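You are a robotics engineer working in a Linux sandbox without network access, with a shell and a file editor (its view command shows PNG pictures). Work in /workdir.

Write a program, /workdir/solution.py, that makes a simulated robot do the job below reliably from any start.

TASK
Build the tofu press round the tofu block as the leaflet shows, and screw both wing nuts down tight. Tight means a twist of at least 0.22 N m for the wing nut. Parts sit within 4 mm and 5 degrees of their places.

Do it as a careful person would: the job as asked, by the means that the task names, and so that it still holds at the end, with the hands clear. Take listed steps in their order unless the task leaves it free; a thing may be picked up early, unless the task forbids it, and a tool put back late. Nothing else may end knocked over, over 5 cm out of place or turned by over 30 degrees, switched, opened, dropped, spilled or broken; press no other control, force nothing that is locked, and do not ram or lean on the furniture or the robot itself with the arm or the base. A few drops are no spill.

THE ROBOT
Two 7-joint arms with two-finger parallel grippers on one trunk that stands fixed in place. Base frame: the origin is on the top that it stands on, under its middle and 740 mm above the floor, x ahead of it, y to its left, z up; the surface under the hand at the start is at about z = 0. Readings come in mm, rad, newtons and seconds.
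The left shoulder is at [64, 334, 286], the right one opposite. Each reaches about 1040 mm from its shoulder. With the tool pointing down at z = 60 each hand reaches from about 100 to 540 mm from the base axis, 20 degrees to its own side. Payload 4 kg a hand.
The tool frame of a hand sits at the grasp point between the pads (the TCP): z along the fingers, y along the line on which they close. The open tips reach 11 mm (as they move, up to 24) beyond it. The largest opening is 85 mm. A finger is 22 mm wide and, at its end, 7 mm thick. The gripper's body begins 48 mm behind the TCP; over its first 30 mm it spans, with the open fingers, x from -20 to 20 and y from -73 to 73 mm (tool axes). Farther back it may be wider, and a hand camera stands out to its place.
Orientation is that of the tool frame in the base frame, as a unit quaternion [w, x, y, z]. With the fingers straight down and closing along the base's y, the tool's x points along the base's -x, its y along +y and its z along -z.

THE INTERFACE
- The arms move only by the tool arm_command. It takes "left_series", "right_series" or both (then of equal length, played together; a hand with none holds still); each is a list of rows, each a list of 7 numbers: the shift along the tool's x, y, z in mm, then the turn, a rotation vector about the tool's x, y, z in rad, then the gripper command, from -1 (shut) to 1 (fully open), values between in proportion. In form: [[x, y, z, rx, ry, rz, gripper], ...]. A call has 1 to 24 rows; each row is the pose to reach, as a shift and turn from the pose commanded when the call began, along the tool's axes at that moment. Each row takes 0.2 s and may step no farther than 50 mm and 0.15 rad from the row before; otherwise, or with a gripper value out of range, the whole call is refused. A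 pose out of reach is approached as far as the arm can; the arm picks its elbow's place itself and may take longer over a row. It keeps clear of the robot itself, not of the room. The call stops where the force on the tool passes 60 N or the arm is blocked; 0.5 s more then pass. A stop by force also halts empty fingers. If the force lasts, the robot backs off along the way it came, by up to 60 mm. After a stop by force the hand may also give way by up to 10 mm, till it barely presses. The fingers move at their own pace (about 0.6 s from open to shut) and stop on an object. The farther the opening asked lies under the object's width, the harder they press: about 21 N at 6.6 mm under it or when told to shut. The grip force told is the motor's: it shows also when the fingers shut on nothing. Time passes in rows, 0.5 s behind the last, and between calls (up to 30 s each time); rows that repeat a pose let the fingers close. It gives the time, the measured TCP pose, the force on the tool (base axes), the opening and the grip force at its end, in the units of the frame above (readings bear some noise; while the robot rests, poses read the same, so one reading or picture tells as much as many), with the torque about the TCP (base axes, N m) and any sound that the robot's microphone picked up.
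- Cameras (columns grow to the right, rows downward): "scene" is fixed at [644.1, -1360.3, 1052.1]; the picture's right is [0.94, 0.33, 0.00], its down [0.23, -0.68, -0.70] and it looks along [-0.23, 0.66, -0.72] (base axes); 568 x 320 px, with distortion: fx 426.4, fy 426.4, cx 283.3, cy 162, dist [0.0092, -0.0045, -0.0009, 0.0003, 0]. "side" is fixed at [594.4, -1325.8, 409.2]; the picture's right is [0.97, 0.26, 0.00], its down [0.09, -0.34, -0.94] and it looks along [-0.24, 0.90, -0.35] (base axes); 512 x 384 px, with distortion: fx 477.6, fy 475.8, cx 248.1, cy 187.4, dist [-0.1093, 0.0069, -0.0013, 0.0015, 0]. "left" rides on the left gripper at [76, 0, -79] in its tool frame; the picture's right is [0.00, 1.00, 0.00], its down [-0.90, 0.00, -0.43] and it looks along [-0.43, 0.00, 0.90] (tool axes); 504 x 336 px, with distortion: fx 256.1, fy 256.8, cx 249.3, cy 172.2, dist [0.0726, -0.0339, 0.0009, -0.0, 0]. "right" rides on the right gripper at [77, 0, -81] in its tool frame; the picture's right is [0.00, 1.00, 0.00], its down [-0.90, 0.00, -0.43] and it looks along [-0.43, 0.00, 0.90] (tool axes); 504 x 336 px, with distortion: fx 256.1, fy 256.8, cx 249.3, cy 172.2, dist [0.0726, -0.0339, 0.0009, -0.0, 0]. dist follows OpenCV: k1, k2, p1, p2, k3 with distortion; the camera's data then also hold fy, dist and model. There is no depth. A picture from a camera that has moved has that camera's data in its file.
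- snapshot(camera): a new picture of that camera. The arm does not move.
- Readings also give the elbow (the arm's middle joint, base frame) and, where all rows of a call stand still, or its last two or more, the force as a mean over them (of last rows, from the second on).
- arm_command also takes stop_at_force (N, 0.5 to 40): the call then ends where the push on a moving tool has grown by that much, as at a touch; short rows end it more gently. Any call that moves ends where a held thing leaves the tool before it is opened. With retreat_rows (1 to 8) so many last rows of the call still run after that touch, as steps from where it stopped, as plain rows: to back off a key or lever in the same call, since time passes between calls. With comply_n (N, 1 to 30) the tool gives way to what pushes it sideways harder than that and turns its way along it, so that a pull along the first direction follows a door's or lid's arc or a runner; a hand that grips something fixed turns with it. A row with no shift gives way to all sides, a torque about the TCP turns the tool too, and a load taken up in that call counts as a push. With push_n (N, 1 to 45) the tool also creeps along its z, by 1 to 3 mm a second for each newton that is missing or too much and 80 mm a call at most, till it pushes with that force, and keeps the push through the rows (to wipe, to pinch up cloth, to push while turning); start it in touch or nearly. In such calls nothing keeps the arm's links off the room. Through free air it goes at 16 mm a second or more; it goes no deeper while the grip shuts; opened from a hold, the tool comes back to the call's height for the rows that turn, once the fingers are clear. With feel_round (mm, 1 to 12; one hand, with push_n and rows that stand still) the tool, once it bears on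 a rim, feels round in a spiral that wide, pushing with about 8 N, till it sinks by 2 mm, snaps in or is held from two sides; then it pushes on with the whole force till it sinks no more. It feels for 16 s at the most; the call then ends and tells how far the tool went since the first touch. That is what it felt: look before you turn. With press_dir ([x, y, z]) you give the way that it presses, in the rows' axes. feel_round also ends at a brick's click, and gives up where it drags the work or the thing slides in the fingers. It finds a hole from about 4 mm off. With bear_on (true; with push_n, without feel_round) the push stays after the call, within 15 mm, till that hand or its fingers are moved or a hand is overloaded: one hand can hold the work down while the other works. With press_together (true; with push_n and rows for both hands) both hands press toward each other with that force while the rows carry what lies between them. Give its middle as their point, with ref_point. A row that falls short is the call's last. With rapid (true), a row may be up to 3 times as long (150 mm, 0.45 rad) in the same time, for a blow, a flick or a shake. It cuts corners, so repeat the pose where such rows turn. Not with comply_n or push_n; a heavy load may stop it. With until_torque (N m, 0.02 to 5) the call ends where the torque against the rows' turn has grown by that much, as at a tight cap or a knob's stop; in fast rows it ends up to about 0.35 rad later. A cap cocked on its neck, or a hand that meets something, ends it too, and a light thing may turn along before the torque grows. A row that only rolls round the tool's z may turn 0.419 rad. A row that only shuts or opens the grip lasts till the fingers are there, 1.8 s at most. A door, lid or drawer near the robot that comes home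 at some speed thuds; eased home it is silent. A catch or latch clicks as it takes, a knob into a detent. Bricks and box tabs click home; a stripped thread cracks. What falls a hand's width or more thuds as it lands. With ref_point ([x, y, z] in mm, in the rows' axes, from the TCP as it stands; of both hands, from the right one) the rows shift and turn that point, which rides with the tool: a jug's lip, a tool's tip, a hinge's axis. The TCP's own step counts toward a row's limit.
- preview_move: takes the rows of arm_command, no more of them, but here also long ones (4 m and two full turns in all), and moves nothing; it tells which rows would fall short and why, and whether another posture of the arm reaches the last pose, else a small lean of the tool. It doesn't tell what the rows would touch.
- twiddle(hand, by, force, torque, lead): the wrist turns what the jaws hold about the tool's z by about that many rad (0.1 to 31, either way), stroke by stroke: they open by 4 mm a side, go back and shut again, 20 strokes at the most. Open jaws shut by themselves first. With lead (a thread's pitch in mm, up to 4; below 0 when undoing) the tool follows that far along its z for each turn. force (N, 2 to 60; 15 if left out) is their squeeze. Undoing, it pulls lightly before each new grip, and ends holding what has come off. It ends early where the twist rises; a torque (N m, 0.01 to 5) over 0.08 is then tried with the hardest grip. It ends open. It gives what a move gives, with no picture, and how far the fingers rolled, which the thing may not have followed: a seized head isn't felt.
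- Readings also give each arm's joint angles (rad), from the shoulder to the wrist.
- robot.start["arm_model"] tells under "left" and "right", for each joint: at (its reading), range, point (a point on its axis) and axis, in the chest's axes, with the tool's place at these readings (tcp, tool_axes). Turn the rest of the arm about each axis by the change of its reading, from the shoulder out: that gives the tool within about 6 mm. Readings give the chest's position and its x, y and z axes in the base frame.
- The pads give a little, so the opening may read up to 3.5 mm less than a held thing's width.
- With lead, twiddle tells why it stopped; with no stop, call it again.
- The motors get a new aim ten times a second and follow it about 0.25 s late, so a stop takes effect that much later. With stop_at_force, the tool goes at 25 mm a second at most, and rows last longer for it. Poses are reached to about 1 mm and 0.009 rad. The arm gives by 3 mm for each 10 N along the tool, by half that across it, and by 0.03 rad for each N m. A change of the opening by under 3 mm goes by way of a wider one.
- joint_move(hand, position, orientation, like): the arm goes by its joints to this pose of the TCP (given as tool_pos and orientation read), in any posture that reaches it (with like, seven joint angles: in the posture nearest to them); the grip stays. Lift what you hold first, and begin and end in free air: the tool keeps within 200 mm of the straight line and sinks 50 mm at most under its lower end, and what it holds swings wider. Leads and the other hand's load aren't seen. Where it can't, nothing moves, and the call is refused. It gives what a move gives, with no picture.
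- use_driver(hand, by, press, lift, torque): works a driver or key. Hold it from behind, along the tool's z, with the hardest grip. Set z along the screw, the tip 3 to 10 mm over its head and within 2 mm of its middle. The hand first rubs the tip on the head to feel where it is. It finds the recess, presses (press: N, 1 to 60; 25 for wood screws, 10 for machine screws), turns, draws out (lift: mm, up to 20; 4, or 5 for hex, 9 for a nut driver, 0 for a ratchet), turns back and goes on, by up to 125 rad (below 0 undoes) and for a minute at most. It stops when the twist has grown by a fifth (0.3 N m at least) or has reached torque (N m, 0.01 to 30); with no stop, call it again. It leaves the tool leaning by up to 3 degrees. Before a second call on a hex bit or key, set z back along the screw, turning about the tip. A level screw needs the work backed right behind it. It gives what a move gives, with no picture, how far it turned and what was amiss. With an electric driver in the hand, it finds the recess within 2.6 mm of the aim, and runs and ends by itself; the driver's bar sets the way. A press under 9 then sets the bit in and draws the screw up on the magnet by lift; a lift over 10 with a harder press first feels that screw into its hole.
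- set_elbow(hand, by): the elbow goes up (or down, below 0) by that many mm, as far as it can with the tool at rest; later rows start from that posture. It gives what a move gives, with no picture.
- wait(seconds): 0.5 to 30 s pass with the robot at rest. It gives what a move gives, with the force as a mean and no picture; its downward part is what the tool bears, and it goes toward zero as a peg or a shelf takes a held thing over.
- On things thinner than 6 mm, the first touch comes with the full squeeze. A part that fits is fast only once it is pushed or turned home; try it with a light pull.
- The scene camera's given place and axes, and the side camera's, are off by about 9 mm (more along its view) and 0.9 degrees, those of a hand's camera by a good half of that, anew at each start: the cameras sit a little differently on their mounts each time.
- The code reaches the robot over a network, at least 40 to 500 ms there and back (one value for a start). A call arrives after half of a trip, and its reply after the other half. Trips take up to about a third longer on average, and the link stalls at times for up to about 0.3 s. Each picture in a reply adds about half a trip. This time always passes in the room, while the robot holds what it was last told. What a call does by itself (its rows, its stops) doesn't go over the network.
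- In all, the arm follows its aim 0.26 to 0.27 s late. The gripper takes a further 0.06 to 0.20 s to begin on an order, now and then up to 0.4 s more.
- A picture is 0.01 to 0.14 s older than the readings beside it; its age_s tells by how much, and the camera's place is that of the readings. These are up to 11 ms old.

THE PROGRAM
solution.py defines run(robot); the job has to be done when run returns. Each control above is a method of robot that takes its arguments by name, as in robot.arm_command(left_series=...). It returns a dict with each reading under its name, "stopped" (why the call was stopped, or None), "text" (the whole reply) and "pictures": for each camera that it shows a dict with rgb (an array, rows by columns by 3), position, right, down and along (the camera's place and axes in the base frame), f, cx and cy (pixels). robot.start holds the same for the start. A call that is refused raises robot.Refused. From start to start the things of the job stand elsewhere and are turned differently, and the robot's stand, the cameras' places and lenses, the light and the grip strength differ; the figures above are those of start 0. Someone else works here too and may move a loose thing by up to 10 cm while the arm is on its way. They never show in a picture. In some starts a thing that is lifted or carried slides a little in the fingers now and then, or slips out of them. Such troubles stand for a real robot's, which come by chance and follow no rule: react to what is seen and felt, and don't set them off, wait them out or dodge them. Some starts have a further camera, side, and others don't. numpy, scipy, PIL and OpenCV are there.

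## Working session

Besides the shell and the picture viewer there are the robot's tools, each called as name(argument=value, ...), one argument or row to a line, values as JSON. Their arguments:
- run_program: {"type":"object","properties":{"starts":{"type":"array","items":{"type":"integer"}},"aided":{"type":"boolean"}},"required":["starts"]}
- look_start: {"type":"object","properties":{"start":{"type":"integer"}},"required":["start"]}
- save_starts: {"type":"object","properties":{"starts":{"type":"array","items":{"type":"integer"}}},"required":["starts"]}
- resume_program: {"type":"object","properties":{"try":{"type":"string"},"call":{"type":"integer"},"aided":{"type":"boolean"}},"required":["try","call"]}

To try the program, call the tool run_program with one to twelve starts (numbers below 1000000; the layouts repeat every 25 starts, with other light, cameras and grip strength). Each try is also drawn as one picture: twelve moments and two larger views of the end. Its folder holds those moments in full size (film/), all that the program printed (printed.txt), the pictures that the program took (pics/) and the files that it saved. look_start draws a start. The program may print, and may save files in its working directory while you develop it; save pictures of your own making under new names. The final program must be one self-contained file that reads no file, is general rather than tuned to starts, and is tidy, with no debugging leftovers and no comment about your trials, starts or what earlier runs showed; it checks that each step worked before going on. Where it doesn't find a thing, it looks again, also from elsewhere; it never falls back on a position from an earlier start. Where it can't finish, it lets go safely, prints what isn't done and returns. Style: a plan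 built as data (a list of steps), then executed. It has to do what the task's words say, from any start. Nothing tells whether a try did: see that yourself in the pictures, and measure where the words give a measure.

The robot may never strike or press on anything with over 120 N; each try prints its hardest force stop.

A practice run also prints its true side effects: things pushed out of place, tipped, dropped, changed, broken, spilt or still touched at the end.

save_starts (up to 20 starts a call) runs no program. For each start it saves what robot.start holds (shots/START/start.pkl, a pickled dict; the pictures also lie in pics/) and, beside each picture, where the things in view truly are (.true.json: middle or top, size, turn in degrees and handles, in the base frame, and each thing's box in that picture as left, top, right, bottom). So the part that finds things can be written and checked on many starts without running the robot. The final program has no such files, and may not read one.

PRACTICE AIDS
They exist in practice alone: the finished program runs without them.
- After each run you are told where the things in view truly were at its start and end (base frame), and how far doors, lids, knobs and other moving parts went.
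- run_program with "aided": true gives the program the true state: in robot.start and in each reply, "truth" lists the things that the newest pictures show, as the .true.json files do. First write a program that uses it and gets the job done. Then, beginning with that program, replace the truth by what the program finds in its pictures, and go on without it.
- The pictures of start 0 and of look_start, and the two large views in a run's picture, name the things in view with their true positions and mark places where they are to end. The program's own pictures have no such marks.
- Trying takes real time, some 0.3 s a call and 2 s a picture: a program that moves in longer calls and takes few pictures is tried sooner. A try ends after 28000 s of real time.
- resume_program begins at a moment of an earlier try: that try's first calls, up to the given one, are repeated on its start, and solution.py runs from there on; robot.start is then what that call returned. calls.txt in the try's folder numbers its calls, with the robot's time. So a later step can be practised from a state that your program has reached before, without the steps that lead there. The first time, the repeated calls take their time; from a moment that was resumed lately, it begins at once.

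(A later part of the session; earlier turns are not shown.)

```bash
cd /workdir && cat src/c_finding.py src/d_arm.py src/e_room.py
```

```text
# ----------------------------------------------------------------- finding

# The tones of each stuff against the table top, and their spread.
DARK_WOOD = ((0.66, 0.21, -0.45), (0.13, 0.13, 0.5))
PALE_WOOD = ((0.55, 0.31, 0.0), (0.1, 0.09, 0.45))
ANY_WOOD = ((0.62, 0.27, -0.25), (0.15, 0.17, 0.7))
CURD = ((0.37, 0.07, 0.4), (0.07, 0.05, 0.35))
WHITE = ((0.37, 0.03, 0.2), (0.09, 0.07, 0.5))
GLAZE = ((0.19, -0.1, 0.0), (0.07, 0.055, 0.5))
NOT_TABLE, METAL = "not table", "metal"
CELL = 4.0

Patch = namedtuple("Patch", "stuff z points weight")


def patch(stuff, z, length, width, x=0.0, y=0.0, weight=1.0):
    """A level rectangle that should show a stuff or, with a weight below zero, should not."""
    axes = [np.linspace(middle - size / 2, middle + size / 2, int(size / 2) + 2) for middle, size in ((x, length), (y, width))]
    return [Patch(stuff, z, np.array(list(product(*axes))), weight)]


def border(stuff, z, length, width, weight=-1.0, breadth=8):
    sides = [(length, breadth, 0, width / 2), (breadth, width, length / 2, 0)]
    return [patch(stuff, z, a, b, way * x, way * y, weight / 4)[0] for a, b, x, y in sides for way in (-1, 1)]


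LOOKS = {
    BASE: patch(DARK_WOOD, 16, 225, 120) + border(DARK_WOOD, 16, 275, 170),
    STAND: patch(ANY_WOOD, 50, 100, 150, weight=0.5) + border(WHITE, 16, 174, 174, 0.3, 4)
    + border(NOT_TABLE, 16, 168, 168, 0.7) + border(NOT_TABLE, 16, 215, 215, -0.8),
    LEAFLET: [patch(NOT_TABLE, z, 24, 4, way * x, z / 1.97 - 96.5, sign / 4)[0]
              for z, way, (x, sign) in product((45, 130), (-1, 1), ((192, 1), (228, -1)))]
    + patch(WHITE, 45, 60, 20, -8, -74, 0.3) + patch(ANY_WOOD, 45, 105, 20, 102, -74, 0.4)
    + patch(NOT_TABLE, 0, 400, 16, y=-110, weight=-0.4),
    BAR: patch(DARK_WOOD, 12, 222, 20) + border(DARK_WOOD, 12, 262, 60),
    LID: patch(DARK_WOOD, 36, 62, 14, weight=0.5) + border(PALE_WOOD, 10, 96, 46, 0.6, 4) + border(ANY_WOOD, 10, 135, 90, -0.9),
    DRAIN: patch(PALE_WOOD, 12, 98, 47) + border(ANY_WOOD, 12, 135, 85),
    TOFU: patch(CURD, 36, 92, 42) + border(CURD, 36, 130, 80),
    SAUCER: border(GLAZE, 6, 135, 82, 1.5) + border(GLAZE, 6, 175, 125, -0.7),
    NUT: patch(METAL, 9, 12, 12, weight=0.7) + patch(METAL, 15, 2, 8, y=17, weight=0.25)
    + patch(METAL, 15, 2, 8, y=-17, weight=0.25) + border(METAL, 9, 50, 70, -0.8),
}


def likeness(picture, stuff):
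    """Per pixel, from 0 to 1, how much it looks like a stuff."""
    if stuff == NOT_TABLE:
        return 1 - picture.tabletop
    if stuff == METAL:
        redder, _, brighter = picture.tones.transpose(2, 0, 1)
        around = cv2.medianBlur(np.clip(64 * brighter + 128, 0, 255).astype(np.uint8), 51) / np.float32(64) - 2
        return np.clip(np.abs(brighter - around) / 0.35 + redder / 0.3 - 0.1, 0, 1) * (redder < 0.48)
    return 1 / (1 + (norm((picture.tones - np.float32(stuff[0])) / np.float32(stuff[1])) / 1.5) ** 4)


def plan_view(pictures, masks, stuff, grid):
    """At each point of a grid, from -0.5 to 0.5, how much the pictures show a stuff there."""
    total, weights = 0, 0.05
    for picture, mask in zip(pictures, masks):
        pixels = picture.project(grid)
        weight = sample(mask, pixels, cv2.INTER_NEAREST) * (700 / norm(grid - picture.pose[:3, 3])) ** 3
        total, weights = total + weight * (sample(likeness(picture, stuff), pixels) - 0.5), weights + weight
    return np.float32(total / weights)


def grid_round(centre, radius, cell=CELL):
    steps = np.arange(-radius, radius + 1, cell)
    return np.stack(np.meshgrid(centre[0] + steps, centre[1] + steps, 0.0), -1)[:, :, 0]


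def candidates(pictures, model, others, centre, radius):
    """Rough poses, best first, at which the pictures show the colours of a model."""
    grid, looks = grid_round(centre, radius), LOOKS[model]
    masks = [picture.unblocked & (sum(picture.covered(body.pose, body.model.boxes, 2) for body in others) == 0)
             for picture in pictures]
    layers = {(stuff, z): plan_view(pictures, masks, stuff, grid + (0, 0, z)) for stuff, z in {p[:2] for p in looks}}
    half = int(max(norm(p.points).max() for p in looks) / CELL) + 1
    yaws = np.arange(0, 2 if model is LEAFLET else 1, 1 / 30) * np.pi
    scores = np.zeros((len(yaws), *grid.shape[:2]), np.float32)
    for (score, yaw), (key, layer) in product(zip(scores, yaws), layers.items()):
        kernel = np.zeros((2 * half + 1, 2 * half + 1), np.float32)
        for points, weight in (p[2:] for p in looks if p[:2] == key):
            columns, rows = np.rint(points @ frame(yaw=yaw)[:2, :2].T / CELL).astype(int).T + half
            np.add.at(kernel, (rows, columns), weight / len(points))
        score += cv2.filter2D(layer, -1, kernel, borderType=cv2.BORDER_CONSTANT)
    best = scores.max(0)
    enough = max(0.3, 0.7 * best.max())
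    while best.max() > enough:
        row, column = np.unravel_index(best.argmax(), best.shape)
        yield best.max(), frame(*grid[row, column], yaws[scores[:, row, column].argmax()])
        best[norm(grid - grid[row, column]) < 30] = 0


def settle(pictures, body, others):
    """Bring a roughly placed body to where its edges show. Tells how well they do."""
    def clarity(picture):
        return len(picture.edges_of(body, others)[0]) / norm(picture.pose[:3, 3] - body.pose[:3, 3])

    known = pictures[0].mount.known
    views = sorted(pictures, key=clarity)[-3 if known else -1:]
    snap(views, body, others, 10 if known and body.model is not LEAFLET else 25, 0.4 if body.model is NUT else 0.1)
    height = body.pose[2, 3]
    fit(views, [body], others, ON_TABLE if known else UNSURE_VIEW)
    seen = support(views, body, others)
    if not known:
        body.move(frame(*body.pose[:2, 3], height, yaw_of(body.pose)))
    return seen


def find(pictures, model, others, centre, radius):
    """The body that the pictures show within a radius of a point, or None."""
    found = []
    for (score, pose), _ in zip(candidates(pictures, model, others, centre, radius), range(3)):
        on_saucer = any(other.model is SAUCER and apart(other.pose, pose) < 45 for other in others)
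        for quarter in range(4 if model is STAND else 1):
            body = Body(model, pose @ frame(z=4 * on_saucer, yaw=quarter * np.pi / 2))
            if model is STAND:
                body.load = [Body(board, body.pose @ slot) for board, slot in STAND_SLOTS]
            seen = settle(pictures, body, others) if len(model.edges) else 0.9
            DEBUG.append((round(float(score), 2), round(float(seen), 2), body.pose))  #D
            if seen > 0.5 and seen + score > (1.55 if model is NUT else 1.3):
                found.append((seen + score, body))
    return max(found, key=lambda entry: entry[0])[1] if found else None


def best_fit(pictures, body, others, guesses, play, pivot=np.eye(4)):
    """Fit a body from several guesses, the likeliest first, and keep the best outcome. Tells how well that shows."""
    outcomes = []
    for guess in guesses:
        body.move(guess)
        fit(pictures, [body], others, play, pivot, reaches=(5, 3, 2, 1.5))
        outcomes.append((support(pictures, body, others) - 0.03 * bool(outcomes), body.pose))
        if outcomes[-1][0] > 0.95:
            break
    seen, pose = max(outcomes, key=lambda outcome: outcome[0])
    body.move(pose)
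    return seen


DEBUG = []  #D


# -------------------------------------------------------------------- arms

LINK_RADIUS = 52.0
GIVE = 0.3              # mm that the arm yields for each newton


class Chain:
    """The kinematics of one arm."""

    def __init__(self, model, chest):
        self.range = np.array(model["range"], float)
        self.points = apply(chest, model["point"])
        self.axes = np.array(model["axis"]) @ chest[:3, :3].T
        self.axes /= norm(self.axes)[:, None]
        self.tool = chest @ motion(model["tcp"], turn_of(np.array(model["tool_axes"]).T))
        self.points, self.axes, self.tool = self.forward(-np.array(model["at"]))
        self.shoulder = np.append(self.points[0, :2], self.points[1, 2])
        self.upper, self.lower, self.hand = np.diff([*self.points[(1, 3, 5), 2], self.tool[2, 3]])
        self.senses = np.where(np.arange(7) % 2, 1, np.sign(self.axes[:, 2]))

    def forward(self, angles):
        """A point on each joint, each joint's axis and the tool's pose."""
        rotation, shift, points, axes = np.eye(3), np.zeros(3), [], []
        for point, axis, angle in zip(self.points, self.axes, angles):
            points.append(rotation @ point + shift)
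            axes.append(rotation @ axis)
            rotation = rotation @ turn(axis * angle)
            shift = points[-1] - rotation @ point
        pose = np.eye(4)
        pose[:3, :3], pose[:3, 3] = rotation, shift
        return np.array(points), np.array(axes), pose @ self.tool

    def solve(self, pose, margin=0.05):
        """The joint angles that reach a pose with the elbow up, or None."""
        wrist = pose[:3, 3] - self.hand * pose[:3, 2] - self.shoulder
        span = norm(wrist)
        cosine = (span ** 2 - self.upper ** 2 - self.lower ** 2) / (2 * self.upper * self.lower)
        if not -0.9 < cosine < 0.965 or norm(wrist[:2]) < 120:
            return None
        heading, bend = np.arctan2(wrist[1], wrist[0]), np.arccos(cosine)
        lean = np.arccos(wrist[2] / span) - np.arctan2(self.lower * np.sin(bend), self.upper + self.lower * cosine)
        hand = (turn((0, 0, heading)) @ turn((0, lean + bend, 0))).T @ pose[:3, :3] @ self.tool[:3, :3].T
        angles = self.senses * (heading, lean, 0, bend, np.arctan2(hand[1, 2], hand[0, 2]),
                                np.arccos(np.clip(hand[2, 2], -1, 1)), np.arctan2(hand[2, 1], -hand[2, 0]))
        if angles[5] < 0.25 or abs(angles[4]) > 1.9:
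            return None
        free = [0, 1, 3, 4, 5, 6]
        for _ in range(2):
            points, axes, tool = self.forward(angles)
            slopes = np.hstack([np.cross(axes, tool[:3, 3] - points), axes]).T
            miss = np.append(pose[:3, 3] - tool[:3, 3], cv2.Rodrigues(pose[:3, :3] @ tool[:3, :3].T)[0])
            angles[free] += np.linalg.solve(slopes[:, free], miss)
        angles = wrap(angles)
        inside = (angles > self.range[:, 0] + margin) & (angles < self.range[:, 1] - margin)
        return angles if inside.all() else None


class Arm:
    """One arm: its readings, its plain moves, its fingers and its camera."""

    def __init__(self, robot, side):
        self.robot, self.side = robot, side
        chest = motion(robot.start["chest position"], turn_of(np.array(robot.start["chest axes"]).T))
        self.chain = Chain(robot.start["arm_model"][side], chest)
        self.mount = Mount()
        self.held = self.grip = None        # the body in the fingers, and its pose in the tool frame
        self.clasp = 0.0                    # the opening at which the fingers closed on it
        self.read(robot.start)
        self.aim, self.width = self.pose, FULL_OPENING
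        self.camera = inverse(self.pose) @ camera_pose(robot.start["pictures"][side])

    def read(self, reply):
        def reading(name):
            return np.array(reply[f"{self.side}_{name}"], float)

        self.pose = motion(reading("tool_pos"), Rotation.from_quat(np.roll(reading("orientation"), -1)).as_rotvec())
        self.angles, self.opening = reading("joint angles"), float(reading("opening"))
        self.force, self.moment = reading("contact_force"), reading("moment")
        self.stopped = reply["stopped"]
        if self.stopped and "as was asked" not in self.stopped and "amount asked" not in self.stopped or "sound" in reply["text"]:  #D
            note("  !!", self.stopped, [l for l in reply["text"].split("\n") if "sound" in l], self.force)  #D
        if self.held:
            self.held.pose = self.pose @ self.grip
            if self.opening < (self.clasp + self.width) / 2:
                name, self.held, self.aim = self.held.model.name, None, self.pose
                raise Trouble(f"the {name} slipped out of the fingers")

    def picture(self):
        data = self.robot.snapshot(camera=self.side)["pictures"][self.side]
        return Picture(data, self.mount, self.pose, self.opening)

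    def links(self, angles):
        """Spheres that stand for the links between shoulder and hand."""
        points, _, tool = self.chain.forward(angles)
        joints = [(2 * points[1] + points[3]) / 3, *points[3:6], apply(tool, (0, 0, -175))]
        centres = np.vstack([np.linspace(a, b, 5) for a, b in zip(joints, joints[1:])])
        return np.column_stack([centres, np.full(len(centres), LINK_RADIUS)])

    def spheres(self, angles, spacing=16.0):
        """Spheres that stand for the links, the hand and what it holds."""
        tool = self.chain.forward(angles)[2]
        parts = [self.links(angles), placed(tool, hand_spheres(round(self.opening), spacing))]
        if self.held:
            parts.append(placed(tool @ self.grip, self.held.model.spheres(spacing)))
        return np.vstack(parts)

    def play(self, poses, **options):
        """Run one call through tool poses. Tells whether it ran to its end."""
        steps = [inverse(self.aim) @ pose for pose in poses]
        grip = float(np.clip(2 * self.width / FULL_OPENING - 1, -1, 1))
        rows = [[*step[:3, 3].tolist(), *turn_of(step).tolist(), grip] for step in steps]
        self.read(self.robot.arm_command(**{f"{self.side}_series": rows}, **options))
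        if not self.stopped:
            crept = self.pose[2, 3] - GIVE * self.force[2] - poses[-1][2, 3]
            self.aim = raised(poses[-1], crept if "push_n" in options else 0)
        elif "row's line" in str(self.stopped):
            way = [between(a, b, share) for a, b in zip([self.aim, *poses], poses) for share in np.linspace(0, 1, 30)]
            self.aim = min(way, key=lambda pose: distance(pose, self.pose))
        else:
            self.aim = self.pose
        if distance(self.aim, self.pose) > 6:
            self.aim = self.pose
        return not self.stopped

    def line(self, goal, stride=20.0, **options):
        """Move straight to a pose, by at most `stride` a row."""
        step = inverse(self.aim) @ goal
        count = int(max(norm(step[:3, 3]) / stride, norm(turn_of(step)) / 0.1)) + 1
        poses = [between(self.aim, goal, k / count) for k in range(1, count + 1)]
        return all(self.play(poses[k:k + 24], **options) for k in range(0, count, 24))

    def press(self, poses, force, **options):
        """Go through poses while pushing straight down."""
        return self.play(poses, push_n=force, press_dir=(-self.aim[2, :3]).tolist(), **options)

    def fingers(self, width):
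        self.width = width
        self.play([self.aim] * 2)

    def roll(self, angle, **options):
        """Turn about the tool's own axis."""
        count = min(24, int(abs(angle) / 0.15) + 1)
        return self.play([self.aim @ frame(yaw=angle * (row + 1) / count) for row in range(count)], **options)

    def swing(self, angles):
        """Go by the joints to a posture."""
        goal = self.chain.forward(angles)[2]
        orientation = np.roll(Rotation.from_matrix(goal[:3, :3]).as_quat(), 1)
        try:
            self.read(self.robot.joint_move(hand=self.side, position=goal[:3, 3].tolist(),
                                            orientation=orientation.tolist(), like=angles.tolist()))
        except self.robot.Refused as refusal:
            raise Trouble(f"the {self.side} arm refused a move: {refusal}") from refusal
        self.aim = self.pose if self.stopped else goal
        if self.stopped:
            raise Trouble(f"the {self.side} arm was stopped: {self.stopped}")


# ------------------------------------------------------------ moving about

PASSING_GAP = 16.0
CRUISE = ROD_TOP + 22       # what travels stays above this height
PARKED = (0, 0.05, 0, 0.45, 0, 0.5, 0)


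class Room:
    """What stands on and round the table, and moves of the arms that keep clear of it."""

    def __init__(self, robot):
        self.robot = robot
        self.arms = [Arm(robot, side) for side in ("right", "left")]
        self.homes = {arm: arm.pose for arm in self.arms}
        self.parked = set()
        self.things = []
        self.table = Body(TABLE, frame())
        self.fixtures = [Body(TRUNK, frame())] + [Body(PEDESTAL, frame(*arm.chain.shoulder[:2])) for arm in self.arms]
        self.walls = []

    def other(self, arm):
        return self.arms[1 - self.arms.index(arm)]

    def obstacles(self, *but):
        return [body for body in self.things + self.fixtures + self.walls if body not in but]

    def free(self, arm, start, end, own_gap=PASSING_GAP):
        """Whether the arm can go by its joints from one posture to another, `own_gap` clear of the robot's body."""
        other = self.other(arm)
        beside = other.spheres(other.angles, 45.0)
        obstacles = self.obstacles(arm.held, *self.fixtures) + [self.table]
        count = int(np.abs((end - start) * (750, 750, 400, 450, 350, 380, 130)).sum() / 28) + 1
        for share in sorted(np.linspace(0, 1, count), key=lambda s: (s * 4.0001) % 1):
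            spheres = arm.spheres(start + share * (end - start))
            if clearance(spheres, obstacles, PASSING_GAP) < PASSING_GAP:
                return False
            if clearance(spheres, self.fixtures, own_gap) < own_gap:
                return False
            few = np.vstack([spheres[:20], spheres[20::9]])
            if (cdist(few[:, :3], beside[:, :3]) - few[:, 3:] - beside[:, 3]).min() < 35:
                return False
        return True

    @staticmethod
    def lifted(arm, pose, angles, level):
        """The pose and posture straight above a pose, as near to a level as the arm reaches."""
        for height in np.arange(level - pose[2, 3], 1, -15.0):
            higher = arm.chain.solve(raised(pose, height))
            if higher is not None and abs(higher[6] - angles[6]) < 1.5:
                return raised(pose, height), higher
        return pose, angles

    def route(self, arm, start, angles, goal):
        """The lowest way to a goal: a pose to rise to, and the postures to go through before sinking."""
        end = arm.chain.solve(goal)
        if end is None:
            return None
        hang = max(pose[2, 3] - arm.spheres(posture)[:, 2].min() for pose, posture in ((start, angles), (goal, end)))
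        levels = np.arange(np.clip(min(start[2, 3], goal[2, 3]), CRUISE + hang, 420), 430, 30)
        for gap, level in product((PASSING_GAP, 3.0), levels):
            top, first = self.lifted(arm, start, angles, level)
            last = self.lifted(arm, goal, end, level)[1]
            if not (self.free(arm, first, first, gap) and self.free(arm, last, last, gap)):
                continue
            if self.free(arm, first, last, gap):
                return top, [last]
            via = arm.chain.forward((first + last) / 2)[2]
            outward = via[:2, 3] - arm.chain.shoulder[:2]
            via[:3, 3] = *(via[:2, 3] - outward * (1 - np.clip(norm(outward), 330, 480) / norm(outward))), level + 30
            middle = arm.chain.solve(via)
            if middle is not None and self.free(arm, first, middle, gap) and self.free(arm, middle, last, gap):
                return top, [middle, last]
        return None

    @staticmethod
    def swing(arm, end):
        """Go by the joints, in pieces that keep the tool near a straight line."""
        start = arm.angles
        path = np.array([arm.chain.forward(angles)[2][:3, 3] for angles in np.linspace(start, end, 7)])
        if norm(path - np.linspace(path[0], path[-1], 7)).max() > 90 or path[:, 2].min() < path[::6, 2].min() - 25:
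            Room.swing(arm, (start + end) / 2)
            Room.swing(arm, end)
        else:
            arm.swing(end)

    @staticmethod
    def adjust(arm, goal):
        """Make a small move in free air by the joints, which leaves no doubt about the pose commanded."""
        angles = arm.chain.solve(goal, 0.01)
        if angles is None or np.abs(angles - arm.angles).max() > 1:
            arm.line(goal)
        else:
            arm.swing(angles)

    def travel(self, arm, goal, way=None):
        """Take the tool to a goal: up, across and down."""
        self.park(self.other(arm))
        way = way or self.route(arm, arm.pose, arm.angles, goal)
        if way is None:
            raise Trouble(f"the {arm.side} arm has no free way")
        self.parked.discard(arm)
        if way[0][2, 3] > arm.pose[2, 3] + 1 and not arm.line(way[0]):
            raise Trouble(f"the {arm.side} arm was stopped: {arm.stopped}")
        for angles in way[1]:
            self.swing(arm, angles)
        if arm.aim[2, 3] > goal[2, 3] + 1 and not arm.line(goal, stop_at_force=8):
            stopped = arm.stopped
            arm.line(raised(arm.pose, 25))
            raise Trouble(f"the {arm.side} hand met something on its way down: {stopped}")

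    def park(self, arm):
        """Raise an arm over its own foot, out of the other's way."""
        if arm in self.parked:
            return
        outward = self.homes[arm][:2, 3] - arm.chain.shoulder[:2]
        end = np.array(PARKED, float)
        end[0], end[6] = arm.chain.senses[0] * np.arctan2(outward[1], outward[0]), np.clip(arm.angles[6], -2, 2)
        for level in np.arange(arm.pose[2, 3], max(arm.pose[2, 3], 420) + 1, 40):
            top, first = self.lifted(arm, arm.pose, arm.angles, level)
            upright = np.append(first[0], end[1:])
            for postures in ([first, end], [first, upright, end]):
                if all(self.free(arm, a, b, 3.0) for a, b in zip(postures, postures[1:])):
                    arm.line(top)
                    for angles in postures[1:]:
                        self.swing(arm, angles)
                    self.parked.add(arm)
                    return
        raise Trouble(f"the {arm.side} arm has no free way to stand aside")

    def look(self, arm, target, reach, heading=None, tilt=0.35):
        """Take a picture of a point from a distance, with the camera on the side `heading` if it can be."""
        self.park(self.other(arm))
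        target, choices = np.array(target, float), []
        sight = arm.camera[:3, :3] @ turn((0.13, 0, 0))[:, 2]
        for yaw, lean, back in product(np.arange(-6, 6) * np.pi / 6, (0, -0.3, 0.3, -0.6, 0.65), (1, 1.3, 1.7)):
            pose = frame(yaw=(heading or 0) + yaw) @ FINGERS_DOWN @ motion(rotation=(0, tilt + lean, 0))
            eye = target - pose[:3, :3] @ sight * reach * back
            pose[:3, 3] = eye - pose[:3, :3] @ arm.camera[:3, 3]
            cost = 5 * abs(lean) + 6 * (back - 1)
            angles = arm.chain.solve(pose, 0.12)
            if angles is not None:
                cost += 0.3 * np.abs(angles - arm.angles).max() if heading is None else 1.5 * abs(yaw)
                choices.append((cost, eye, pose, angles))
        for _, eye, pose, angles in sorted(choices, key=lambda choice: choice[0]):
            screens = [body for body in self.obstacles() if body.model.height > 200]
            if any(hidden(target[None], eye, body.pose, body.model.boxes).any() for body in screens):
                continue
            if clearance(placed(pose, hand_spheres(FULL_OPENING, 16.0)), self.obstacles(), PASSING_GAP) < PASSING_GAP:
                continue
            way = self.free(arm, angles, angles) and self.route(arm, arm.pose, arm.angles, pose)
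            if way:
                self.travel(arm, pose, way)
                return arm.picture()
        raise Trouble(f"the {arm.side} camera cannot get a view of {np.round(target)}")
```

```bash
cd /workdir && cat src/f_grasps.py src/g_surveyor.py
```

```text
# ------------------------------------------------------------------ grasps

Hold = namedtuple("Hold", "width floor offset span squeeze yaw")
Grasp = namedtuple("Grasp", "cost arm hold tool goal")

# Per part: the width held, the lowest the tips go, where along it they sit and how far from there they
# may, how far under the width the fingers are told to shut, and the turn of the hand against the part.
HOLDS = {
    DRAIN: [Hold(57, 3, 0, 24, 12, 0)],
    TOFU: [Hold(52, 8, 0, 18, 4, 0)],
    LONG: [Hold(12, 59.5, -9, 18, 12, 0)],
    SHORT: [Hold(12, 54, 0, 18, 12, 0)],
    LID: [Hold(22, 18, 0, 18, 12, 0), Hold(72, 18, 0, 0, 12, np.pi / 2)],
    BAR: [Hold(30, 2.5, 0, 42, 12, 0)],
    NUT: [Hold(46, 6, 0, 0, 12, 0), Hold(18, 3, 0, 0, 12, np.pi / 2)],
}
FINGER_ROOM = 10        # the fingers come and go this much wider than the part
HOVER = 45.0
AMPLE_GAP, LEAST_GAP = 7.0, 1.5


@lru_cache(None)
def tools_on(model):
    """The ways to set the tool on a part, plainest first: (cost, hold, pose in the part's frame)."""
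    ways = []
    for hold, flip, tilt, lean in product(HOLDS[model], (0, np.pi), np.arange(-5, 6) * 0.13, (0, -0.12, 0.12)):
        for offset in np.arange(-hold.span, hold.span + 1, 6):
            if lean and (offset or model is not NUT):
                continue
            height = hold.floor + 11 * abs(np.sin(tilt)) + abs(lean) * hold.width / 2
            tips = frame(hold.offset + offset + 7 * np.tan(tilt), 0, height)
            tool = frame(yaw=hold.yaw + flip) @ tips @ FINGERS_DOWN @ motion(rotation=(lean, tilt, 0))
            cost = 4 * abs(tilt) + abs(offset) / 8 + 40 * abs(lean) + 2 * hold.yaw
            ways.append((cost, hold, tool @ frame(z=-tip_reach(hold.width))))
    return sorted(ways, key=lambda way: way[0])


def hand_gap(room, arm, body, hold, pose, rise):
    """The gap round a hand that comes down to a pose from `rise` above; below zero if it cannot."""
    postures = [arm.chain.solve(raised(pose, height), 0.1) for height in (0, rise)]
    if any(angles is None for angles in postures) or abs(postures[0][6] - postures[1][6]) > 1.5:
        return -1
    obstacles = room.obstacles(body)
    tall = [other for other in obstacles if other.model.height > 200]
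    opening = hold.width + FINGER_ROOM
    swept = [placed(raised(pose, height), hand_spheres(opening, 16.0)) for height in (0, 40, 80)]
    gap = clearance(np.vstack([*swept, arm.links(postures[0])]), tall, 3 * AMPLE_GAP)
    return clearance(placed(pose, hand_spheres(opening, 6.0)), [b for b in obstacles if b not in tall], gap / 3)


def best_grasp(room, body, goals, rise, limit=np.inf):
    """The plainest grasp with room to take a part from where it is to one of the goals, or None."""
    best = None
    for (cost, hold, tool), arm in product(tools_on(body.model), room.arms):
        cost += 0 if arm.mount.known else 2
        cost += sum(8 for other, pose in room.thwarted if other is arm and distance(pose, body.pose @ tool) < 20)
        if cost >= (best.cost if best else limit):
            continue
        here = hand_gap(room, arm, body, hold, body.pose @ tool, HOVER)
        for goal in goals if here > LEAST_GAP else ():
            there = hand_gap(room, arm, body, hold, goal @ tool, rise)
            if there > LEAST_GAP:
                roll = abs(arm.chain.solve(goal @ tool)[6] - arm.chain.solve(body.pose @ tool)[6])
                total = cost + 14 * (1 / here + 1 / there - 2 / AMPLE_GAP) + 0.05 * roll
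                if not best or total < best.cost:
                    best = Grasp(total, arm, hold, tool, goal)
    return best


def relay_grasp(room, body, goals, rise):
    """A grasp that takes a part to a free spot on the table from which a plain grasp gets it to a goal, or None."""
    spots = sorted(room.spots, key=lambda spot: norm(spot - goals[0][:3, 3]) + 0.5 * norm(spot - body.pose[:3, 3]))
    poses = (frame(*spot, yaw_of(body.pose) + yaw) for spot in spots for yaw in np.arange(4) * np.pi / 4)
    start, stops = body.pose, []
    for pose in poses:
        if len(stops) < 16 and clearance(placed(pose, body.model.spheres(16.0)), room.obstacles(body), 40) >= 40:
            body.pose = pose
            if best_grasp(room, body, goals, rise, 3.5):
                stops += [pose, pose @ frame(yaw=np.pi)]
    body.pose = start
    return best_grasp(room, body, stops, HOVER)


# --------------------------------------------------------------- surveying

NUDGED = (2, 2, 1e-3, 1e-6, 1e-6, 0.02)
ANY_WAY = (8, 8, 8, 0.15, 0.05, 0.05)
LOOSE_THINGS = (BAR, LID, TOFU, DRAIN, SAUCER, NUT, NUT)
CLOSE_LOOK = 230.0
CLEARLY = 0.62          # so much of a body's edges has to show


class Surveyor(Room):
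    """Finds out where things are, and finds them again when they have moved."""

    def __init__(self, robot):
        super().__init__(robot)
        self.base = self.stand = None
        self.spots = []                     # points well inside the table's edges

    def panorama(self, arm, middle):
        """Pictures all round from high over the table."""
        self.park(self.other(arm))
        outward = middle[:2] - arm.chain.shoulder[:2]
        spot = arm.chain.shoulder[:2] + outward / norm(outward) * np.clip(norm(outward) - 60, 320, 450)
        angles = arm.chain.solve(frame(*spot, 410, np.arctan2(outward[1], outward[0]) + np.pi / 2) @ FINGERS_DOWN)
        pictures = []
        for roll in np.linspace(1, -1, 4) * np.copysign(2.4, arm.angles[6]):
            posture = np.append(angles[:6], roll)
            if self.free(arm, arm.angles, posture):
                self.parked.discard(arm)
                self.swing(arm, posture)
                pictures.append(arm.picture())
        return pictures

    def add(self, pictures, model, centre, radius=650):
        body = find(pictures, model, self.obstacles(), centre, radius) if pictures else None
        if body:
            self.things += [body, *body.load]
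        note(" found", model.name, body and show(body.pose), [d[:2] for d in DEBUG]); DEBUG.clear()  #D
        return body

    def measure_table(self, pictures):
        """Find how far the table goes, and keep the arms from going beyond its back and its ends."""
        grid = grid_round((0, 0), 900, 20)
        bare = plan_view(pictures, [picture.unblocked for picture in pictures], NOT_TABLE, apply(self.base.pose, grid))
        cells = grid[cv2.erode(np.uint8(bare < -0.3), np.ones((3, 3), np.uint8)) > 0]
        shoulders = apply(inverse(self.base.pose), [arm.chain.shoulder for arm in self.arms])
        for yaw in (-np.pi / 2, 0, np.pi / 2):
            outward = frame(yaw=yaw)[:3, 1]
            edge = max((cells @ outward).max() + 20, (shoulders @ outward).max() + 75)
            self.walls.append(Body(WALL, self.base.pose @ frame(*outward * edge, yaw)))
            note(" wall", edge)  #D
        inside = ((grid >= cells.min(0) + (80, 80, 0)) & (grid <= cells.max(0) - (80, 80, 0))).all(2)
        self.spots = apply(self.base.pose, grid[::2, ::2][inside[::2, ::2]])

    def survey(self, _):
        """Find the base, the stand and the leaflet from on high, then the loose things from closer by."""
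        middle = np.mean([pose[:3, 3] for pose in self.homes.values()], 0)
        for arm in self.arms:
            arm.line(self.lifted(arm, arm.pose, arm.angles, 340)[0])
        for share, arm in product((0, 0.6), self.arms):
            self.things, self.walls, arm.mount = [], [], Mount()
            pictures = self.panorama(arm, middle + share * (self.homes[arm][:3, 3] - middle))
            self.base, self.stand = (self.add(pictures, model, middle) for model in (BASE, STAND))
            if self.base and self.stand:
                calibrate(pictures, [self.base, self.stand], self.obstacles())
                leaflet = self.add(pictures, LEAFLET, middle)
                if leaflet:
                    break
            arm.mount = Mount()
        else:
            raise Trouble("the base, the stand and the leaflet are not all in sight")
        if (inverse(self.base.pose) @ leaflet.pose)[1, 3] < 0:
            self.base.move(self.base.pose @ frame(yaw=np.pi))
        self.measure_table(pictures + [Picture(self.robot.start["pictures"]["scene"], Mount())])
        pictures = self.learn_mount(arm, pictures)
        for model in LOOSE_THINGS:
            if not self.add(pictures, model, self.base.pose[:3, 3]) and model is not SAUCER:
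                self.search(model, self.base.pose[:3, 3])

    def learn_mount(self, arm, pictures=()):
        """Find where an arm's camera truly sits, from views of the base and the stand. Gives the pictures."""
        towards = self.stand.pose[:3, 3] - self.base.pose[:3, 3]
        heading = np.arctan2(towards[1], towards[0])
        views = ((-0.25, 300, -0.5, 0.1), (0.7, 330, 0, 0.45), (-0.15, 330, 0.5, 0.3), (0.6, 290, 1, 0.1))
        pictures = list(pictures)
        for share, reach, side, tilt in views:
            target = self.base.pose[:3, 3] + share * towards + (0, 0, 20)
            pictures.append(self.look(arm, target, reach, heading + side * np.pi, tilt))
        calibrate(pictures, [self.base, self.stand], self.obstacles())
        note(" mount", arm.side, show(arm.mount.correction), show(self.base.pose), support(pictures, self.base, self.obstacles()))  #D
        if support(pictures, self.base, self.obstacles()) < CLEARLY:
            arm.mount = Mount()
            raise Trouble(f"the pictures of the {arm.side} camera do not agree")
        return pictures

    def search(self, model, centre):
        """Look over the table, outward from a point and from changing sides, till a thing shows."""
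        spots = sorted(self.spots, key=lambda spot: norm(spot - centre))
        targets = []
        for spot in spots:
            if all(norm(spot - target) > 270 for target in targets):
                targets.append(spot)
        for turned, target in product((0, 2.1), targets):
            arm = min(self.arms, key=lambda arm: norm(arm.chain.shoulder - target) - 250 * arm.mount.known)
            if not arm.mount.known:
                self.learn_mount(arm)
            inward = self.base.pose[:3, 3] - target
            try:
                picture = self.look(arm, target, 340, np.arctan2(inward[1], inward[0]) + turned)
            except Trouble:
                continue
            body = self.add([picture], model, target, 330)
            if body:
                return body
        return None

    def follow(self, picture, body):
        """Bring a body's pose up to date from a picture. Tells whether it shows there."""
        others, last = self.obstacles(body, *body.load), body.pose
        fit([picture], [body], others, NUDGED)
        seen, near = support([picture], body, others), body.pose
        if seen < 0.75:
            snap([picture], body, others, 15, 0.1)
            fit([picture], [body], others)
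            if support([picture], body, others) < seen + 0.1:
                body.move(near)
            seen = support([picture], body, others)
        note("  follow", body.model.name, show(inverse(last) @ body.pose)[[0, 1, 5]], round(seen, 2))  #D
        if seen < 0.55:
            body.move(last)
        return seen >= 0.55

    def recognise(self, picture, body):
        """Find a body in a picture, where it was or wherever near there it has been put."""
        others = self.obstacles(body, *body.load)
        found = body.model in LOOKS and find([picture], body.model, others, body.pose[:3, 3], 260)
        note("  recognise", body.model.name, found and show(inverse(body.pose) @ found.pose), [d[:2] for d in DEBUG]); DEBUG.clear()  #D
        if found:
            flipped = body.model is not STAND and abs(yaw_of(inverse(body.pose) @ found.pose)) > np.pi / 2
            body.move(found.pose @ frame(yaw=np.pi * flipped))
            return True
        last = body.pose
        guesses = [last @ motion((0, 0, z), (roll, 0, 0)) for z, roll in product((0, 6), (0, -0.15, 0.15, -0.3, 0.3))]
        if best_fit([picture], body, others, guesses[:1], ON_TABLE) > 0.75:
            return True
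        if best_fit([picture], body, others, guesses, ANY_WAY) > 0.75:
            return True
        body.move(last)
        return False

    def locate(self, arm, body):
        """Look closely at a thing, from other sides if need be. Gives the picture that shows it."""
        for heading, reach in ((None, 1), (yaw_of(body.pose) + 2.1, 1.2), (yaw_of(body.pose) - 1, 1.4)):
            picture = self.look(arm, body.middle(), reach * CLOSE_LOOK, heading)
            if body in self.stand.load and not self.follow(picture, self.stand):
                self.recognise(picture, self.stand)
            if self.recognise(picture, body):
                return picture
        if body.model in LOOSE_THINGS:
            self.things.remove(body)
            self.search(body.model, body.pose[:3, 3])
        raise Trouble(f"the {body.model.name} is not where it was")
```

```bash
cd /workdir && cat src/h_builder.py src/i_plan.py dev/common.py dev/logged.py dev/resume.py
```

```text
# ---------------------------------------------------------------- building

IN_HAND = (0.25, 0.3, 3, 0.002, 0.03, 0.002)
TOUCH = 4.0
NUDGES = np.array([(0, 0), (1, 0.5), (-1, -0.5), (0, 1.1), (0, -1.1), (-1, 0.5), (1, -0.5)])
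# A long board's leading outer corner against its seat: ahead, outward, up, roll, pitch, and the rows to get there.
CORNER_FIRST = ((-4, 0.5, 26, 0.16, 0.06, 3), (-4, 0, 10, 0.16, 0.06, 2), (-4, -1.2, 8, 0.16, 0.06, 1),
                (-4, -1.2, 2.5, 0.16, 0.06, 3), (-4, 1.6, 2, 0.16, 0.06, 3), (-4, 1, 2, 0, 0.06, 3),
                (2.2, 0.3, 2, 0, 0.06, 3), (2.2, 0, 1.5, 0, 0, 4))
THREAD_START, PITCH = 137.5, 1.25
FORK, FORK_OPEN = 22, 58    # openings at which the fingers drive a nut's wings, and pass them
STROKE, WOUND_BACK = np.pi + 0.6, 2.4
TIGHT = 0.38                # N m; well over what is asked, for the noise in the readings


class Builder(Surveyor):
    """The skills that put the press together."""

    def __init__(self, robot):
        super().__init__(robot)
        self.thwarted = []                  # grasps that did not work: (arm, tool pose)
        self.origin = self.first_grip = None    # where the held part came from, and how it was held then

    def take(self, body, plan):
        """Pick a part up with the grasp that `plan` gives for where it lies."""
        grasp = plan()
        arm = grasp.arm if grasp else max(self.arms, key=lambda arm: arm.mount.known)
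        if not arm.mount.known:
            self.learn_mount(arm)
        far = self.locate(arm, body)
        grasp = plan()
        if not grasp or grasp.arm is not arm:
            raise Trouble(f"the {arm.side} hand has no room to take the {body.model.name}")
        note(" grasp", arm.side, round(grasp.cost, 1), round(np.degrees(np.arccos(-grasp.tool[2, 2]))), grasp.hold.width)  #D
        arm.fingers(grasp.hold.width + FINGER_ROOM)
        self.thwarted.append((arm, body.pose @ grasp.tool))
        self.travel(arm, raised(body.pose @ grasp.tool, HOVER))
        near, expected = arm.picture(), body.pose
        fit([far, near], [body], self.obstacles())
        note(" near", show(inverse(expected) @ body.pose)[[0, 1, 5]], round(support([near], body, self.obstacles()), 2))  #D
        if support([near], body, self.obstacles()) < 0.55:
            body.pose = expected
            raise Trouble(f"the {body.model.name} has been moved")
        if not arm.line(body.pose @ grasp.tool, 5, stop_at_force=TOUCH) or distance(arm.pose, body.pose @ grasp.tool) > 3:
            raise Trouble(f"the fingers did not get down beside the {body.model.name}")
        arm.fingers(max(0, grasp.hold.width - grasp.hold.squeeze))
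        note(" shut", arm.opening, arm.force)  #D
        if not (grasp.hold.width + arm.width) / 2 < arm.opening < grasp.hold.width + 3:
            arm.fingers(grasp.hold.width + FINGER_ROOM)
            raise Trouble(f"the fingers did not close on the {body.model.name}")
        self.thwarted.pop()
        if body in self.stand.load:
            self.stand.load.remove(body)
        self.origin, self.first_grip = body.pose, centred(inverse(arm.pose) @ body.pose, inverse(grasp.tool))
        arm.held, arm.grip, arm.clasp = body, self.first_grip, arm.opening
        arm.line(raised(arm.aim, HOVER), 8)
        return grasp

    def check_grip(self, arm):
        """See how far the held part has slid and swung in the fingers. Gives the picture."""
        body, picture = arm.held, arm.picture()
        body.pose = expected = arm.pose @ self.first_grip
        unmoved = support([picture], body, self.obstacles())
        pads = frame(*apply(arm.pose, (0, 0, 12)), np.arctan2(-arm.pose[0, 1], arm.pose[1, 1]))
        guesses = [pads @ motion((0, 0, -slide), (0, pitch, 0)) @ inverse(pads) @ expected
                   for pitch, slide in product((0, -0.04, 0.04, -0.1, 0.1), (0, 3, 6, 10))]
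        seen = best_fit([picture], body, self.obstacles(), guesses, IN_HAND, inverse(expected) @ pads)
        note(" slip", show(inverse(expected) @ body.pose), round(unmoved, 2), round(seen, 2), arm.opening)  #D
        if seen < unmoved + 0.04:
            body.pose = expected
        arm.grip = inverse(arm.pose) @ body.pose
        return picture

    def let_go(self, arm):
        body, arm.held = arm.held, None
        arm.fingers(min(FULL_OPENING, arm.opening + FINGER_ROOM))
        arm.line(raised(arm.aim, HOVER), 8)
        return body

    def put_down(self, arm, place):
        """Set the held part down outside the press."""
        self.travel(arm, tool_for(arm, place, z=HOVER))
        self.check_grip(arm)
        if not lower_in(arm, place, 10 if arm.held.model in (LONG, SHORT) else 0, 1.5):
            arm.line(tool_for(arm, place), 3, stop_at_force=TOUCH)
        self.let_go(arm).pose = place

    def next_part(self, model):
        """The loose part of a kind that lies nearest to the press."""
        loose = [body for body in self.things if body.model is model and body not in self.base.load]
        if not loose and model in LOOSE_THINGS:
            loose = list(filter(None, [self.search(model, self.base.pose[:3, 3])]))
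        if not loose:
            raise Trouble(f"no {model.name} is to be seen")
        return min(loose, key=lambda body: apart(body.pose, self.base.pose))

    def fit_part(self, step):
        """Take a part to its seat, let it go and see that it sits there."""
        body = self.next_part(step.model)
        turns = np.arange(12) * np.pi / 6 if body.model is NUT else (0, np.pi)
        goals = [self.base.pose @ step.seat @ frame(yaw=yaw) for yaw in turns]
        if not best_grasp(self, body, goals, step.hover):
            grasp = self.take(body, lambda: relay_grasp(self, body, goals, step.hover))
            self.put_down(grasp.arm, grasp.goal)
        grasp = self.take(body, lambda: best_grasp(self, body, goals, step.hover))
        arm, seat = grasp.arm, step.seat @ inverse(goals[0]) @ grasp.goal
        self.travel(arm, tool_for(arm, self.base.pose @ seat, z=step.hover))
        for spread in (1, 1, 2):
            if not self.follow(self.check_grip(arm), self.base):
                self.put_down(arm, self.origin)
                self.locate(arm, self.base)
                raise Trouble("the press has been moved")
            place = self.base.pose @ seat
            self.adjust(arm, tool_for(arm, place, z=step.hover))
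            if step.insert(arm, place, step.entry, spread * step.play, seat):
                break
            arm.line(raised(arm.aim, step.hover - proud(arm, place)), 4)
        else:
            raise Trouble(f"the {body.model.name} does not go in")
        self.let_go(arm).pose = place
        self.check_seat(arm, body, seat)
        self.base.load.append(body)

    def check_seat(self, arm, body, seat):
        for heading in (None, yaw_of(self.base.pose) - 1, yaw_of(self.base.pose) - 2.2):
            picture = self.look(arm, body.middle(), CLOSE_LOOK, heading)
            self.follow(picture, self.base)
            seen = best_fit([picture], body, self.obstacles(), [self.base.pose @ seat], ON_TABLE)
            miss = inverse(self.base.pose @ seat) @ body.pose
            note(" set", show(miss)[[0, 1, 5]], round(seen, 2))  #D
            if seen > CLEARLY and norm(miss[:3, 3]) < 2.8 and (body.model is NUT or abs(yaw_of(miss)) < 0.045):
                return
            body.pose = self.base.pose @ seat
        raise Trouble(f"the {body.model.name} does not sit in its place")

    def fork_for(self, nut):
        """An arm that can spin its fingers round a nut, and its most upright pose there with the wrist wound back."""
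        choices = []
        for arm, lean, swerve in product(self.arms, np.arange(0, 0.3, 0.03), (0, -1.5, 1.5, np.pi)):
            outward = nut.pose[:3, 3] - arm.chain.shoulder
            heading = np.arctan2(outward[1], outward[0])
            tips = frame(*nut.pose[:3, 3] + (0, 0, 7), heading + swerve) @ motion(rotation=(0, -lean, 0))
            pose = tips @ FINGERS_DOWN @ frame(z=-tip_reach(FORK), yaw=swerve + np.pi / 2)
            angles = arm.chain.solve(pose)
            if angles is not None:
                choices.append((lean + 0.1 * (not arm.mount.known), arm, pose @ frame(yaw=angles[6] - WOUND_BACK)))
        obstacles = [body for body in self.obstacles() if body is not self.base and body not in self.base.load]
        for _, arm, pose in sorted(choices, key=lambda choice: choice[0]):
            swept = [placed(pose @ frame(yaw=roll), hand_spheres(FORK_OPEN, 16.0)) for roll in np.arange(0, 5, 0.4)]
            if arm.chain.solve(raised(pose, 30)) is not None and clearance(np.vstack(swept), obstacles, 12) >= 12:
                return arm, pose
        raise Trouble("no hand has room to turn the wing nut")

    def screw_down(self, step):
        """Spin a nut down its rod with the fingers astride its hub, then pull it tight."""
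        nut = min(self.base.load, key=lambda part: apart(part.pose, self.base.pose @ step.seat))
        arm = self.fork_for(nut)[0]
        if not arm.mount.known:
            self.learn_mount(arm)
        self.follow(self.look(arm, nut.middle(), CLOSE_LOOK), self.base)
        nut.pose = frame(*(self.base.pose @ step.seat)[:2, 3], nut.pose[2, 3], yaw_of(nut.pose))
        arm, fork = self.fork_for(nut)
        roll = (yaw_of(fork) - yaw_of(nut.pose) - np.pi / 2) % np.pi
        note(" fork", arm.side, np.degrees(np.arccos(-fork[2, 2])).round(), roll)  #D
        arm.fingers(FORK_OPEN)
        self.travel(arm, raised(fork @ frame(yaw=roll), 30))
        if not arm.line(fork @ frame(yaw=roll), 4, stop_at_force=TOUCH):
            raise Trouble("the fingers did not get down beside the wing nut")
        for _ in range(24):
            arm.fingers(FORK)
            if arm.opening > FORK + 8:
                roll = (roll + np.pi / 2) % np.pi
            elif drive(arm, WOUND_BACK - STROKE):
                break
            else:
                sunk = min(PITCH / 2, nut.pose[2, 3] - BAR_TOP)
                roll, fork, nut.pose = 0, raised(fork, -sunk), raised(nut.pose, -sunk)
            arm.fingers(FORK_OPEN)
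            arm.roll(arm.angles[6] - WOUND_BACK + roll)
            arm.line(fork @ frame(yaw=roll))
        else:
            raise Trouble("the wing nut does not come tight")
        note(" tight after", _, arm.moment)  #D
        wings = yaw_of(inverse(self.base.pose) @ arm.pose) + np.pi / 2 + 0.7
        arm.roll(-0.5)
        arm.fingers(FORK_OPEN)
        arm.line(raised(arm.aim, 30), 8)
        self.check_seat(arm, nut, step.seat @ frame(yaw=wings))

    def back_off(self):
        """Put back whatever a hand holds, and lift the hands clear."""
        for arm in self.arms:
            if arm.held:
                try:
                    self.put_down(arm, self.origin)
                except Trouble:
                    if arm.held:
                        arm.line(raised(arm.aim, -arm.held.pose[2, 3]), 5, stop_at_force=TOUCH)
                        self.let_go(arm)
            elif arm.pose[2, 3] < CRUISE + HOVER:
                arm.line(self.lifted(arm, arm.pose, arm.angles, arm.pose[2, 3] + HOVER)[0], 8)

    def stand_clear(self, _):
        for arm in self.arms:
            self.park(arm)


def centred(grip, planned):
    """A part's pose in the tool frame after the pads have squared and centred it."""
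    miss = grip @ inverse(planned)
    return motion(miss[:3, 3] * (1, 0, 1), turn_of(miss) * (0, 1, 0)) @ planned


def tool_for(arm, place, x=0.0, y=0.0, z=0.0):
    """The tool's pose that puts the held part at an offset from a place."""
    return place @ frame(x, y, z) @ inverse(arm.grip)


def proud(arm, place):
    return (arm.pose @ arm.grip)[2, 3] - place[2, 3]


def state(word, arm, place):  #D
    note("  " + word, show(inverse(place) @ arm.pose @ arm.grip), arm.force, str(arm.stopped)[30:40])  #D
def lower_in(arm, place, entry, play, seat=None):
    """Lower the held part; where it meets a rim at the height `entry`, lift it and try a little to the side."""
    if not arm.line(tool_for(arm, place, z=entry + 4), 4, stop_at_force=3) and proud(arm, place) > entry + 5:
        state("early", arm, place)  #D
        return False
    for x, y in play * NUDGES:
        arm.line(tool_for(arm, place, x, y, entry + 4), stop_at_force=TOUCH)
        arm.line(tool_for(arm, place, x, y, max(entry - 6, -3)), 1, stop_at_force=2.5)
        if 1.5 < proud(arm, place) < entry - 3:
            arm.line(tool_for(arm, place, x / 2, y / 2, -3), 3, stop_at_force=6)
        state("peck", arm, place)  #D
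        if proud(arm, place) < (np.clip(entry / 2, 2.5, 5) if entry else 4):
            return True
        arm.line(tool_for(arm, place, x, y, entry + 4), 4)
    return False


def slot_in(arm, place, entry, play, seat):
    """Set one corner of a long board into its groove, slide it to the walls and lower the rest."""
    ahead, outward = np.sign(seat[0, 0]), np.sign(seat[1, 1] * seat[1, 3])
    corner = motion((82 * ahead, 6 * outward, 0))
    poses = [arm.aim]
    for x, y, z, roll, pitch, rows in CORNER_FIRST:
        lean = motion((ahead * x, outward * y, z), (0, ahead * pitch, 0)) @ motion(rotation=(-outward * roll, 0, 0))
        goal = tool_for(arm, place @ corner @ lean @ inverse(corner))
        poses += [between(poses[-1], goal, (row + 1) / rows) for row in range(rows)]
    arm.play(poses[1:] + [tool_for(arm, place, ahead * play, 0, 0.5)], stop_at_force=10)
    state("in", arm, place)  #D
    arm.press([arm.aim] * 6, 6)
    state("pushed", arm, place)  #D
    return proud(arm, place) < entry / 2 and norm(turn_of(inverse(place) @ arm.held.pose)) < 0.05


# -------------------------------------------------------------------- plan

# For a part: its seat in the base's frame, how far above that it meets what guides it, how far above
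# it is held for a last look, how far aside it tries again, and the way it is put in.
Step = namedtuple("Step", "title skill model seat entry hover play insert", defaults=(None,) * 5 + (lower_in,))
ACROSS = np.pi / 2
ATTEMPTS = 7

PLAN = [
    Step("find the parts", Builder.survey),
    Step("set the drain board on the dowels", Builder.fit_part, DRAIN, frame(z=22), 9, 30, 1.5),
    Step("lay the tofu on the drain board", Builder.fit_part, TOFU, frame(z=38), 0, 25, 0),
    Step("stand the far long board in its groove", Builder.fit_part, LONG, frame(0, 36, 16), 6, 45, 0.7, slot_in),
    Step("stand the near long board in its groove", Builder.fit_part, LONG, frame(0, -36, 16), 6, 45, 0.7, slot_in),
    Step("slot the first short board over them", Builder.fit_part, SHORT, frame(61, 0, 22, ACROSS), 34, 84, 0.8),
    Step("slot the second short board over them", Builder.fit_part, SHORT, frame(-61, 0, 22, ACROSS), 34, 84, 0.8),
    Step("lay the lid on the tofu", Builder.fit_part, LID, frame(z=74), 16, 40, 1.0),
    Step("slide the cross bar over the rods", Builder.fit_part, BAR, frame(z=114), 28, 52, 1.8),
    Step("put the first wing nut on its rod", Builder.fit_part, NUT, frame(ROD_X, 0, THREAD_START), 4.5, 30, 1.2),
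    Step("screw the first wing nut down tight", Builder.screw_down, NUT, frame(ROD_X, 0, BAR_TOP)),
    Step("put the second wing nut on its rod", Builder.fit_part, NUT, frame(-ROD_X, 0, THREAD_START), 4.5, 30, 1.2),
    Step("screw the second wing nut down tight", Builder.screw_down, NUT, frame(-ROD_X, 0, BAR_TOP)),
    Step("take the hands away", Builder.stand_clear),
]


def carry_out(builder, step):
    """Do a step, starting it afresh when something goes wrong. Tells whether it got done."""
    for _ in range(ATTEMPTS):
        note(step.title)  #D
        try:
            step.skill(builder, step)
            return True
        except (Trouble, builder.robot.Refused) as trouble:
            note("TROUBLE", trouble)  #D
            print(f"{step.title}: {trouble}")
            builder.back_off()
    return False


def run(robot):
    builder = Builder(robot)
    for index, step in enumerate(PLAN):
        if not carry_out(builder, step):
            print("Not done:", "; ".join(left.title for left in PLAN[index:]))
            return
    print("The press is built and both wing nuts are tight.")
import pickle,time,traceback
np.set_printoptions(suppress=True,linewidth=200)
NAMES={'press base':BASE,'tofu press leaflet':LEAFLET,'drain board':DRAIN,'tofu block':TOFU,'long side board':LONG,'short end board':SHORT,'pressing lid':LID,'cross bar':BAR,'wing nut':NUT,'board stand':STAND,'oblong saucer':SAUCER}
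def tbody(t):
    m=NAMES[t['name']];return Body(m,frame(*t['centre'][:2],t['foot_top_z'][0],np.radians(t['yaw']+(90 if m in(LONG,SHORT,NUT) else 0))))
def show(T): return np.r_[T[:3,3].round(2),np.degrees(turn_of(T)).round(2)]+0.
NOTES=[];CALLS=[0];LOG=[]
def note(*a): NOTES.append(f'{CALLS[0]} p{len(LOG)-1} '+' '.join(map(str,a)))
class Spy:
    def __init__(s,r): s.r=r;s.start=r.start;s.Refused=r.Refused
    def __getattr__(s,n):
        def f(**k):
            CALLS[0]+=1;s.last=getattr(s.r,n)(**k);return s.last
        return f
_run=run;_init=Builder.__init__;ROOM=[]
def _keep(self,robot): _init(self,robot);ROOM.append(self)
Builder.__init__=_keep
def _pic(self):
    r=self.robot.snapshot(camera=self.side);d=r['pictures'][self.side]
    LOG.append((self.side,d,self.pose,self.opening,r.get('truth'),[(b.model.name,b.pose) for b in ROOM[0].things]));return Picture(d,self.mount,self.pose,self.opening)
Arm.picture=_pic
def run(robot):
    t0=time.process_time()
    try: _run(Spy(robot))
    except Exception: note('CRASH',traceback.format_exc())
    finally:
        note('cpu',round(time.process_time()-t0))
        pickle.dump(dict(log=LOG,start=robot.start,mounts={a.side:a.mount.correction for a in ROOM[0].arms}),open('log.pkl','wb'));open('notes.txt','w').write('\n'.join(NOTES)+'\n')
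def restore(robot,run,pic,held=None,width=0):
    L=pickle.load(open(f'/workdir/runs/{run}/log.pkl','rb'));robot=Spy(robot);robot.start=L['start'];room=Builder(robot)
    r=robot.wait(seconds=.5);BY={m.name:m for m in NAMES.values()}
    for a in room.arms:
        a.read(r);a.aim=a.pose;a.mount.correction=L['mounts'][a.side];a.mount.known=not np.allclose(a.mount.correction,np.eye(4));a.width=a.opening
        if a.pose[2,3]>900: room.parked.add(a)
    l=L['log'][pic];room.things=[Body(BY[n],p) for n,p in l[5]];arm=[a for a in room.arms if a.side==l[0]][0]
    room.base=[b for b in room.things if b.model is BASE][0]
    room.base.load=[b for b in room.things if b.pose[2,3]>12]
    if held:
        near=L['log'][pic-1][2];b=min((b for b in room.things if b.model is held),key=lambda b:apart(b.pose,near))
        tool=min((t for c,h,t in tools_on(held)),key=lambda t:distance(raised(b.pose@t,HOVER),near))
        arm.held,arm.grip,arm.width=b,inverse(tool),width
    def picf(self):
        r=self.robot.snapshot(camera=self.side);d=r['pictures'][self.side]
        LOG.append((self.side,d,self.pose,self.opening,r.get('truth'),[(b.model.name,b.pose) for b in room.things]));return Picture(d,self.mount,self.pose,self.opening)
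    Arm.picture=picf
    return room,arm
def run(robot):
    room=None
    try:
        room,arm=restore(robot,*WHERE);trial(room,arm)
    except Exception: note(traceback.format_exc())
    finally:
        open('notes.txt','w').write('\n'.join(NOTES)+'\n')
        if room: pickle.dump(dict(log=LOG,start=room.robot.start,mounts={a.side:a.mount.correction for a in room.arms}),open('log.pkl','wb'))
```

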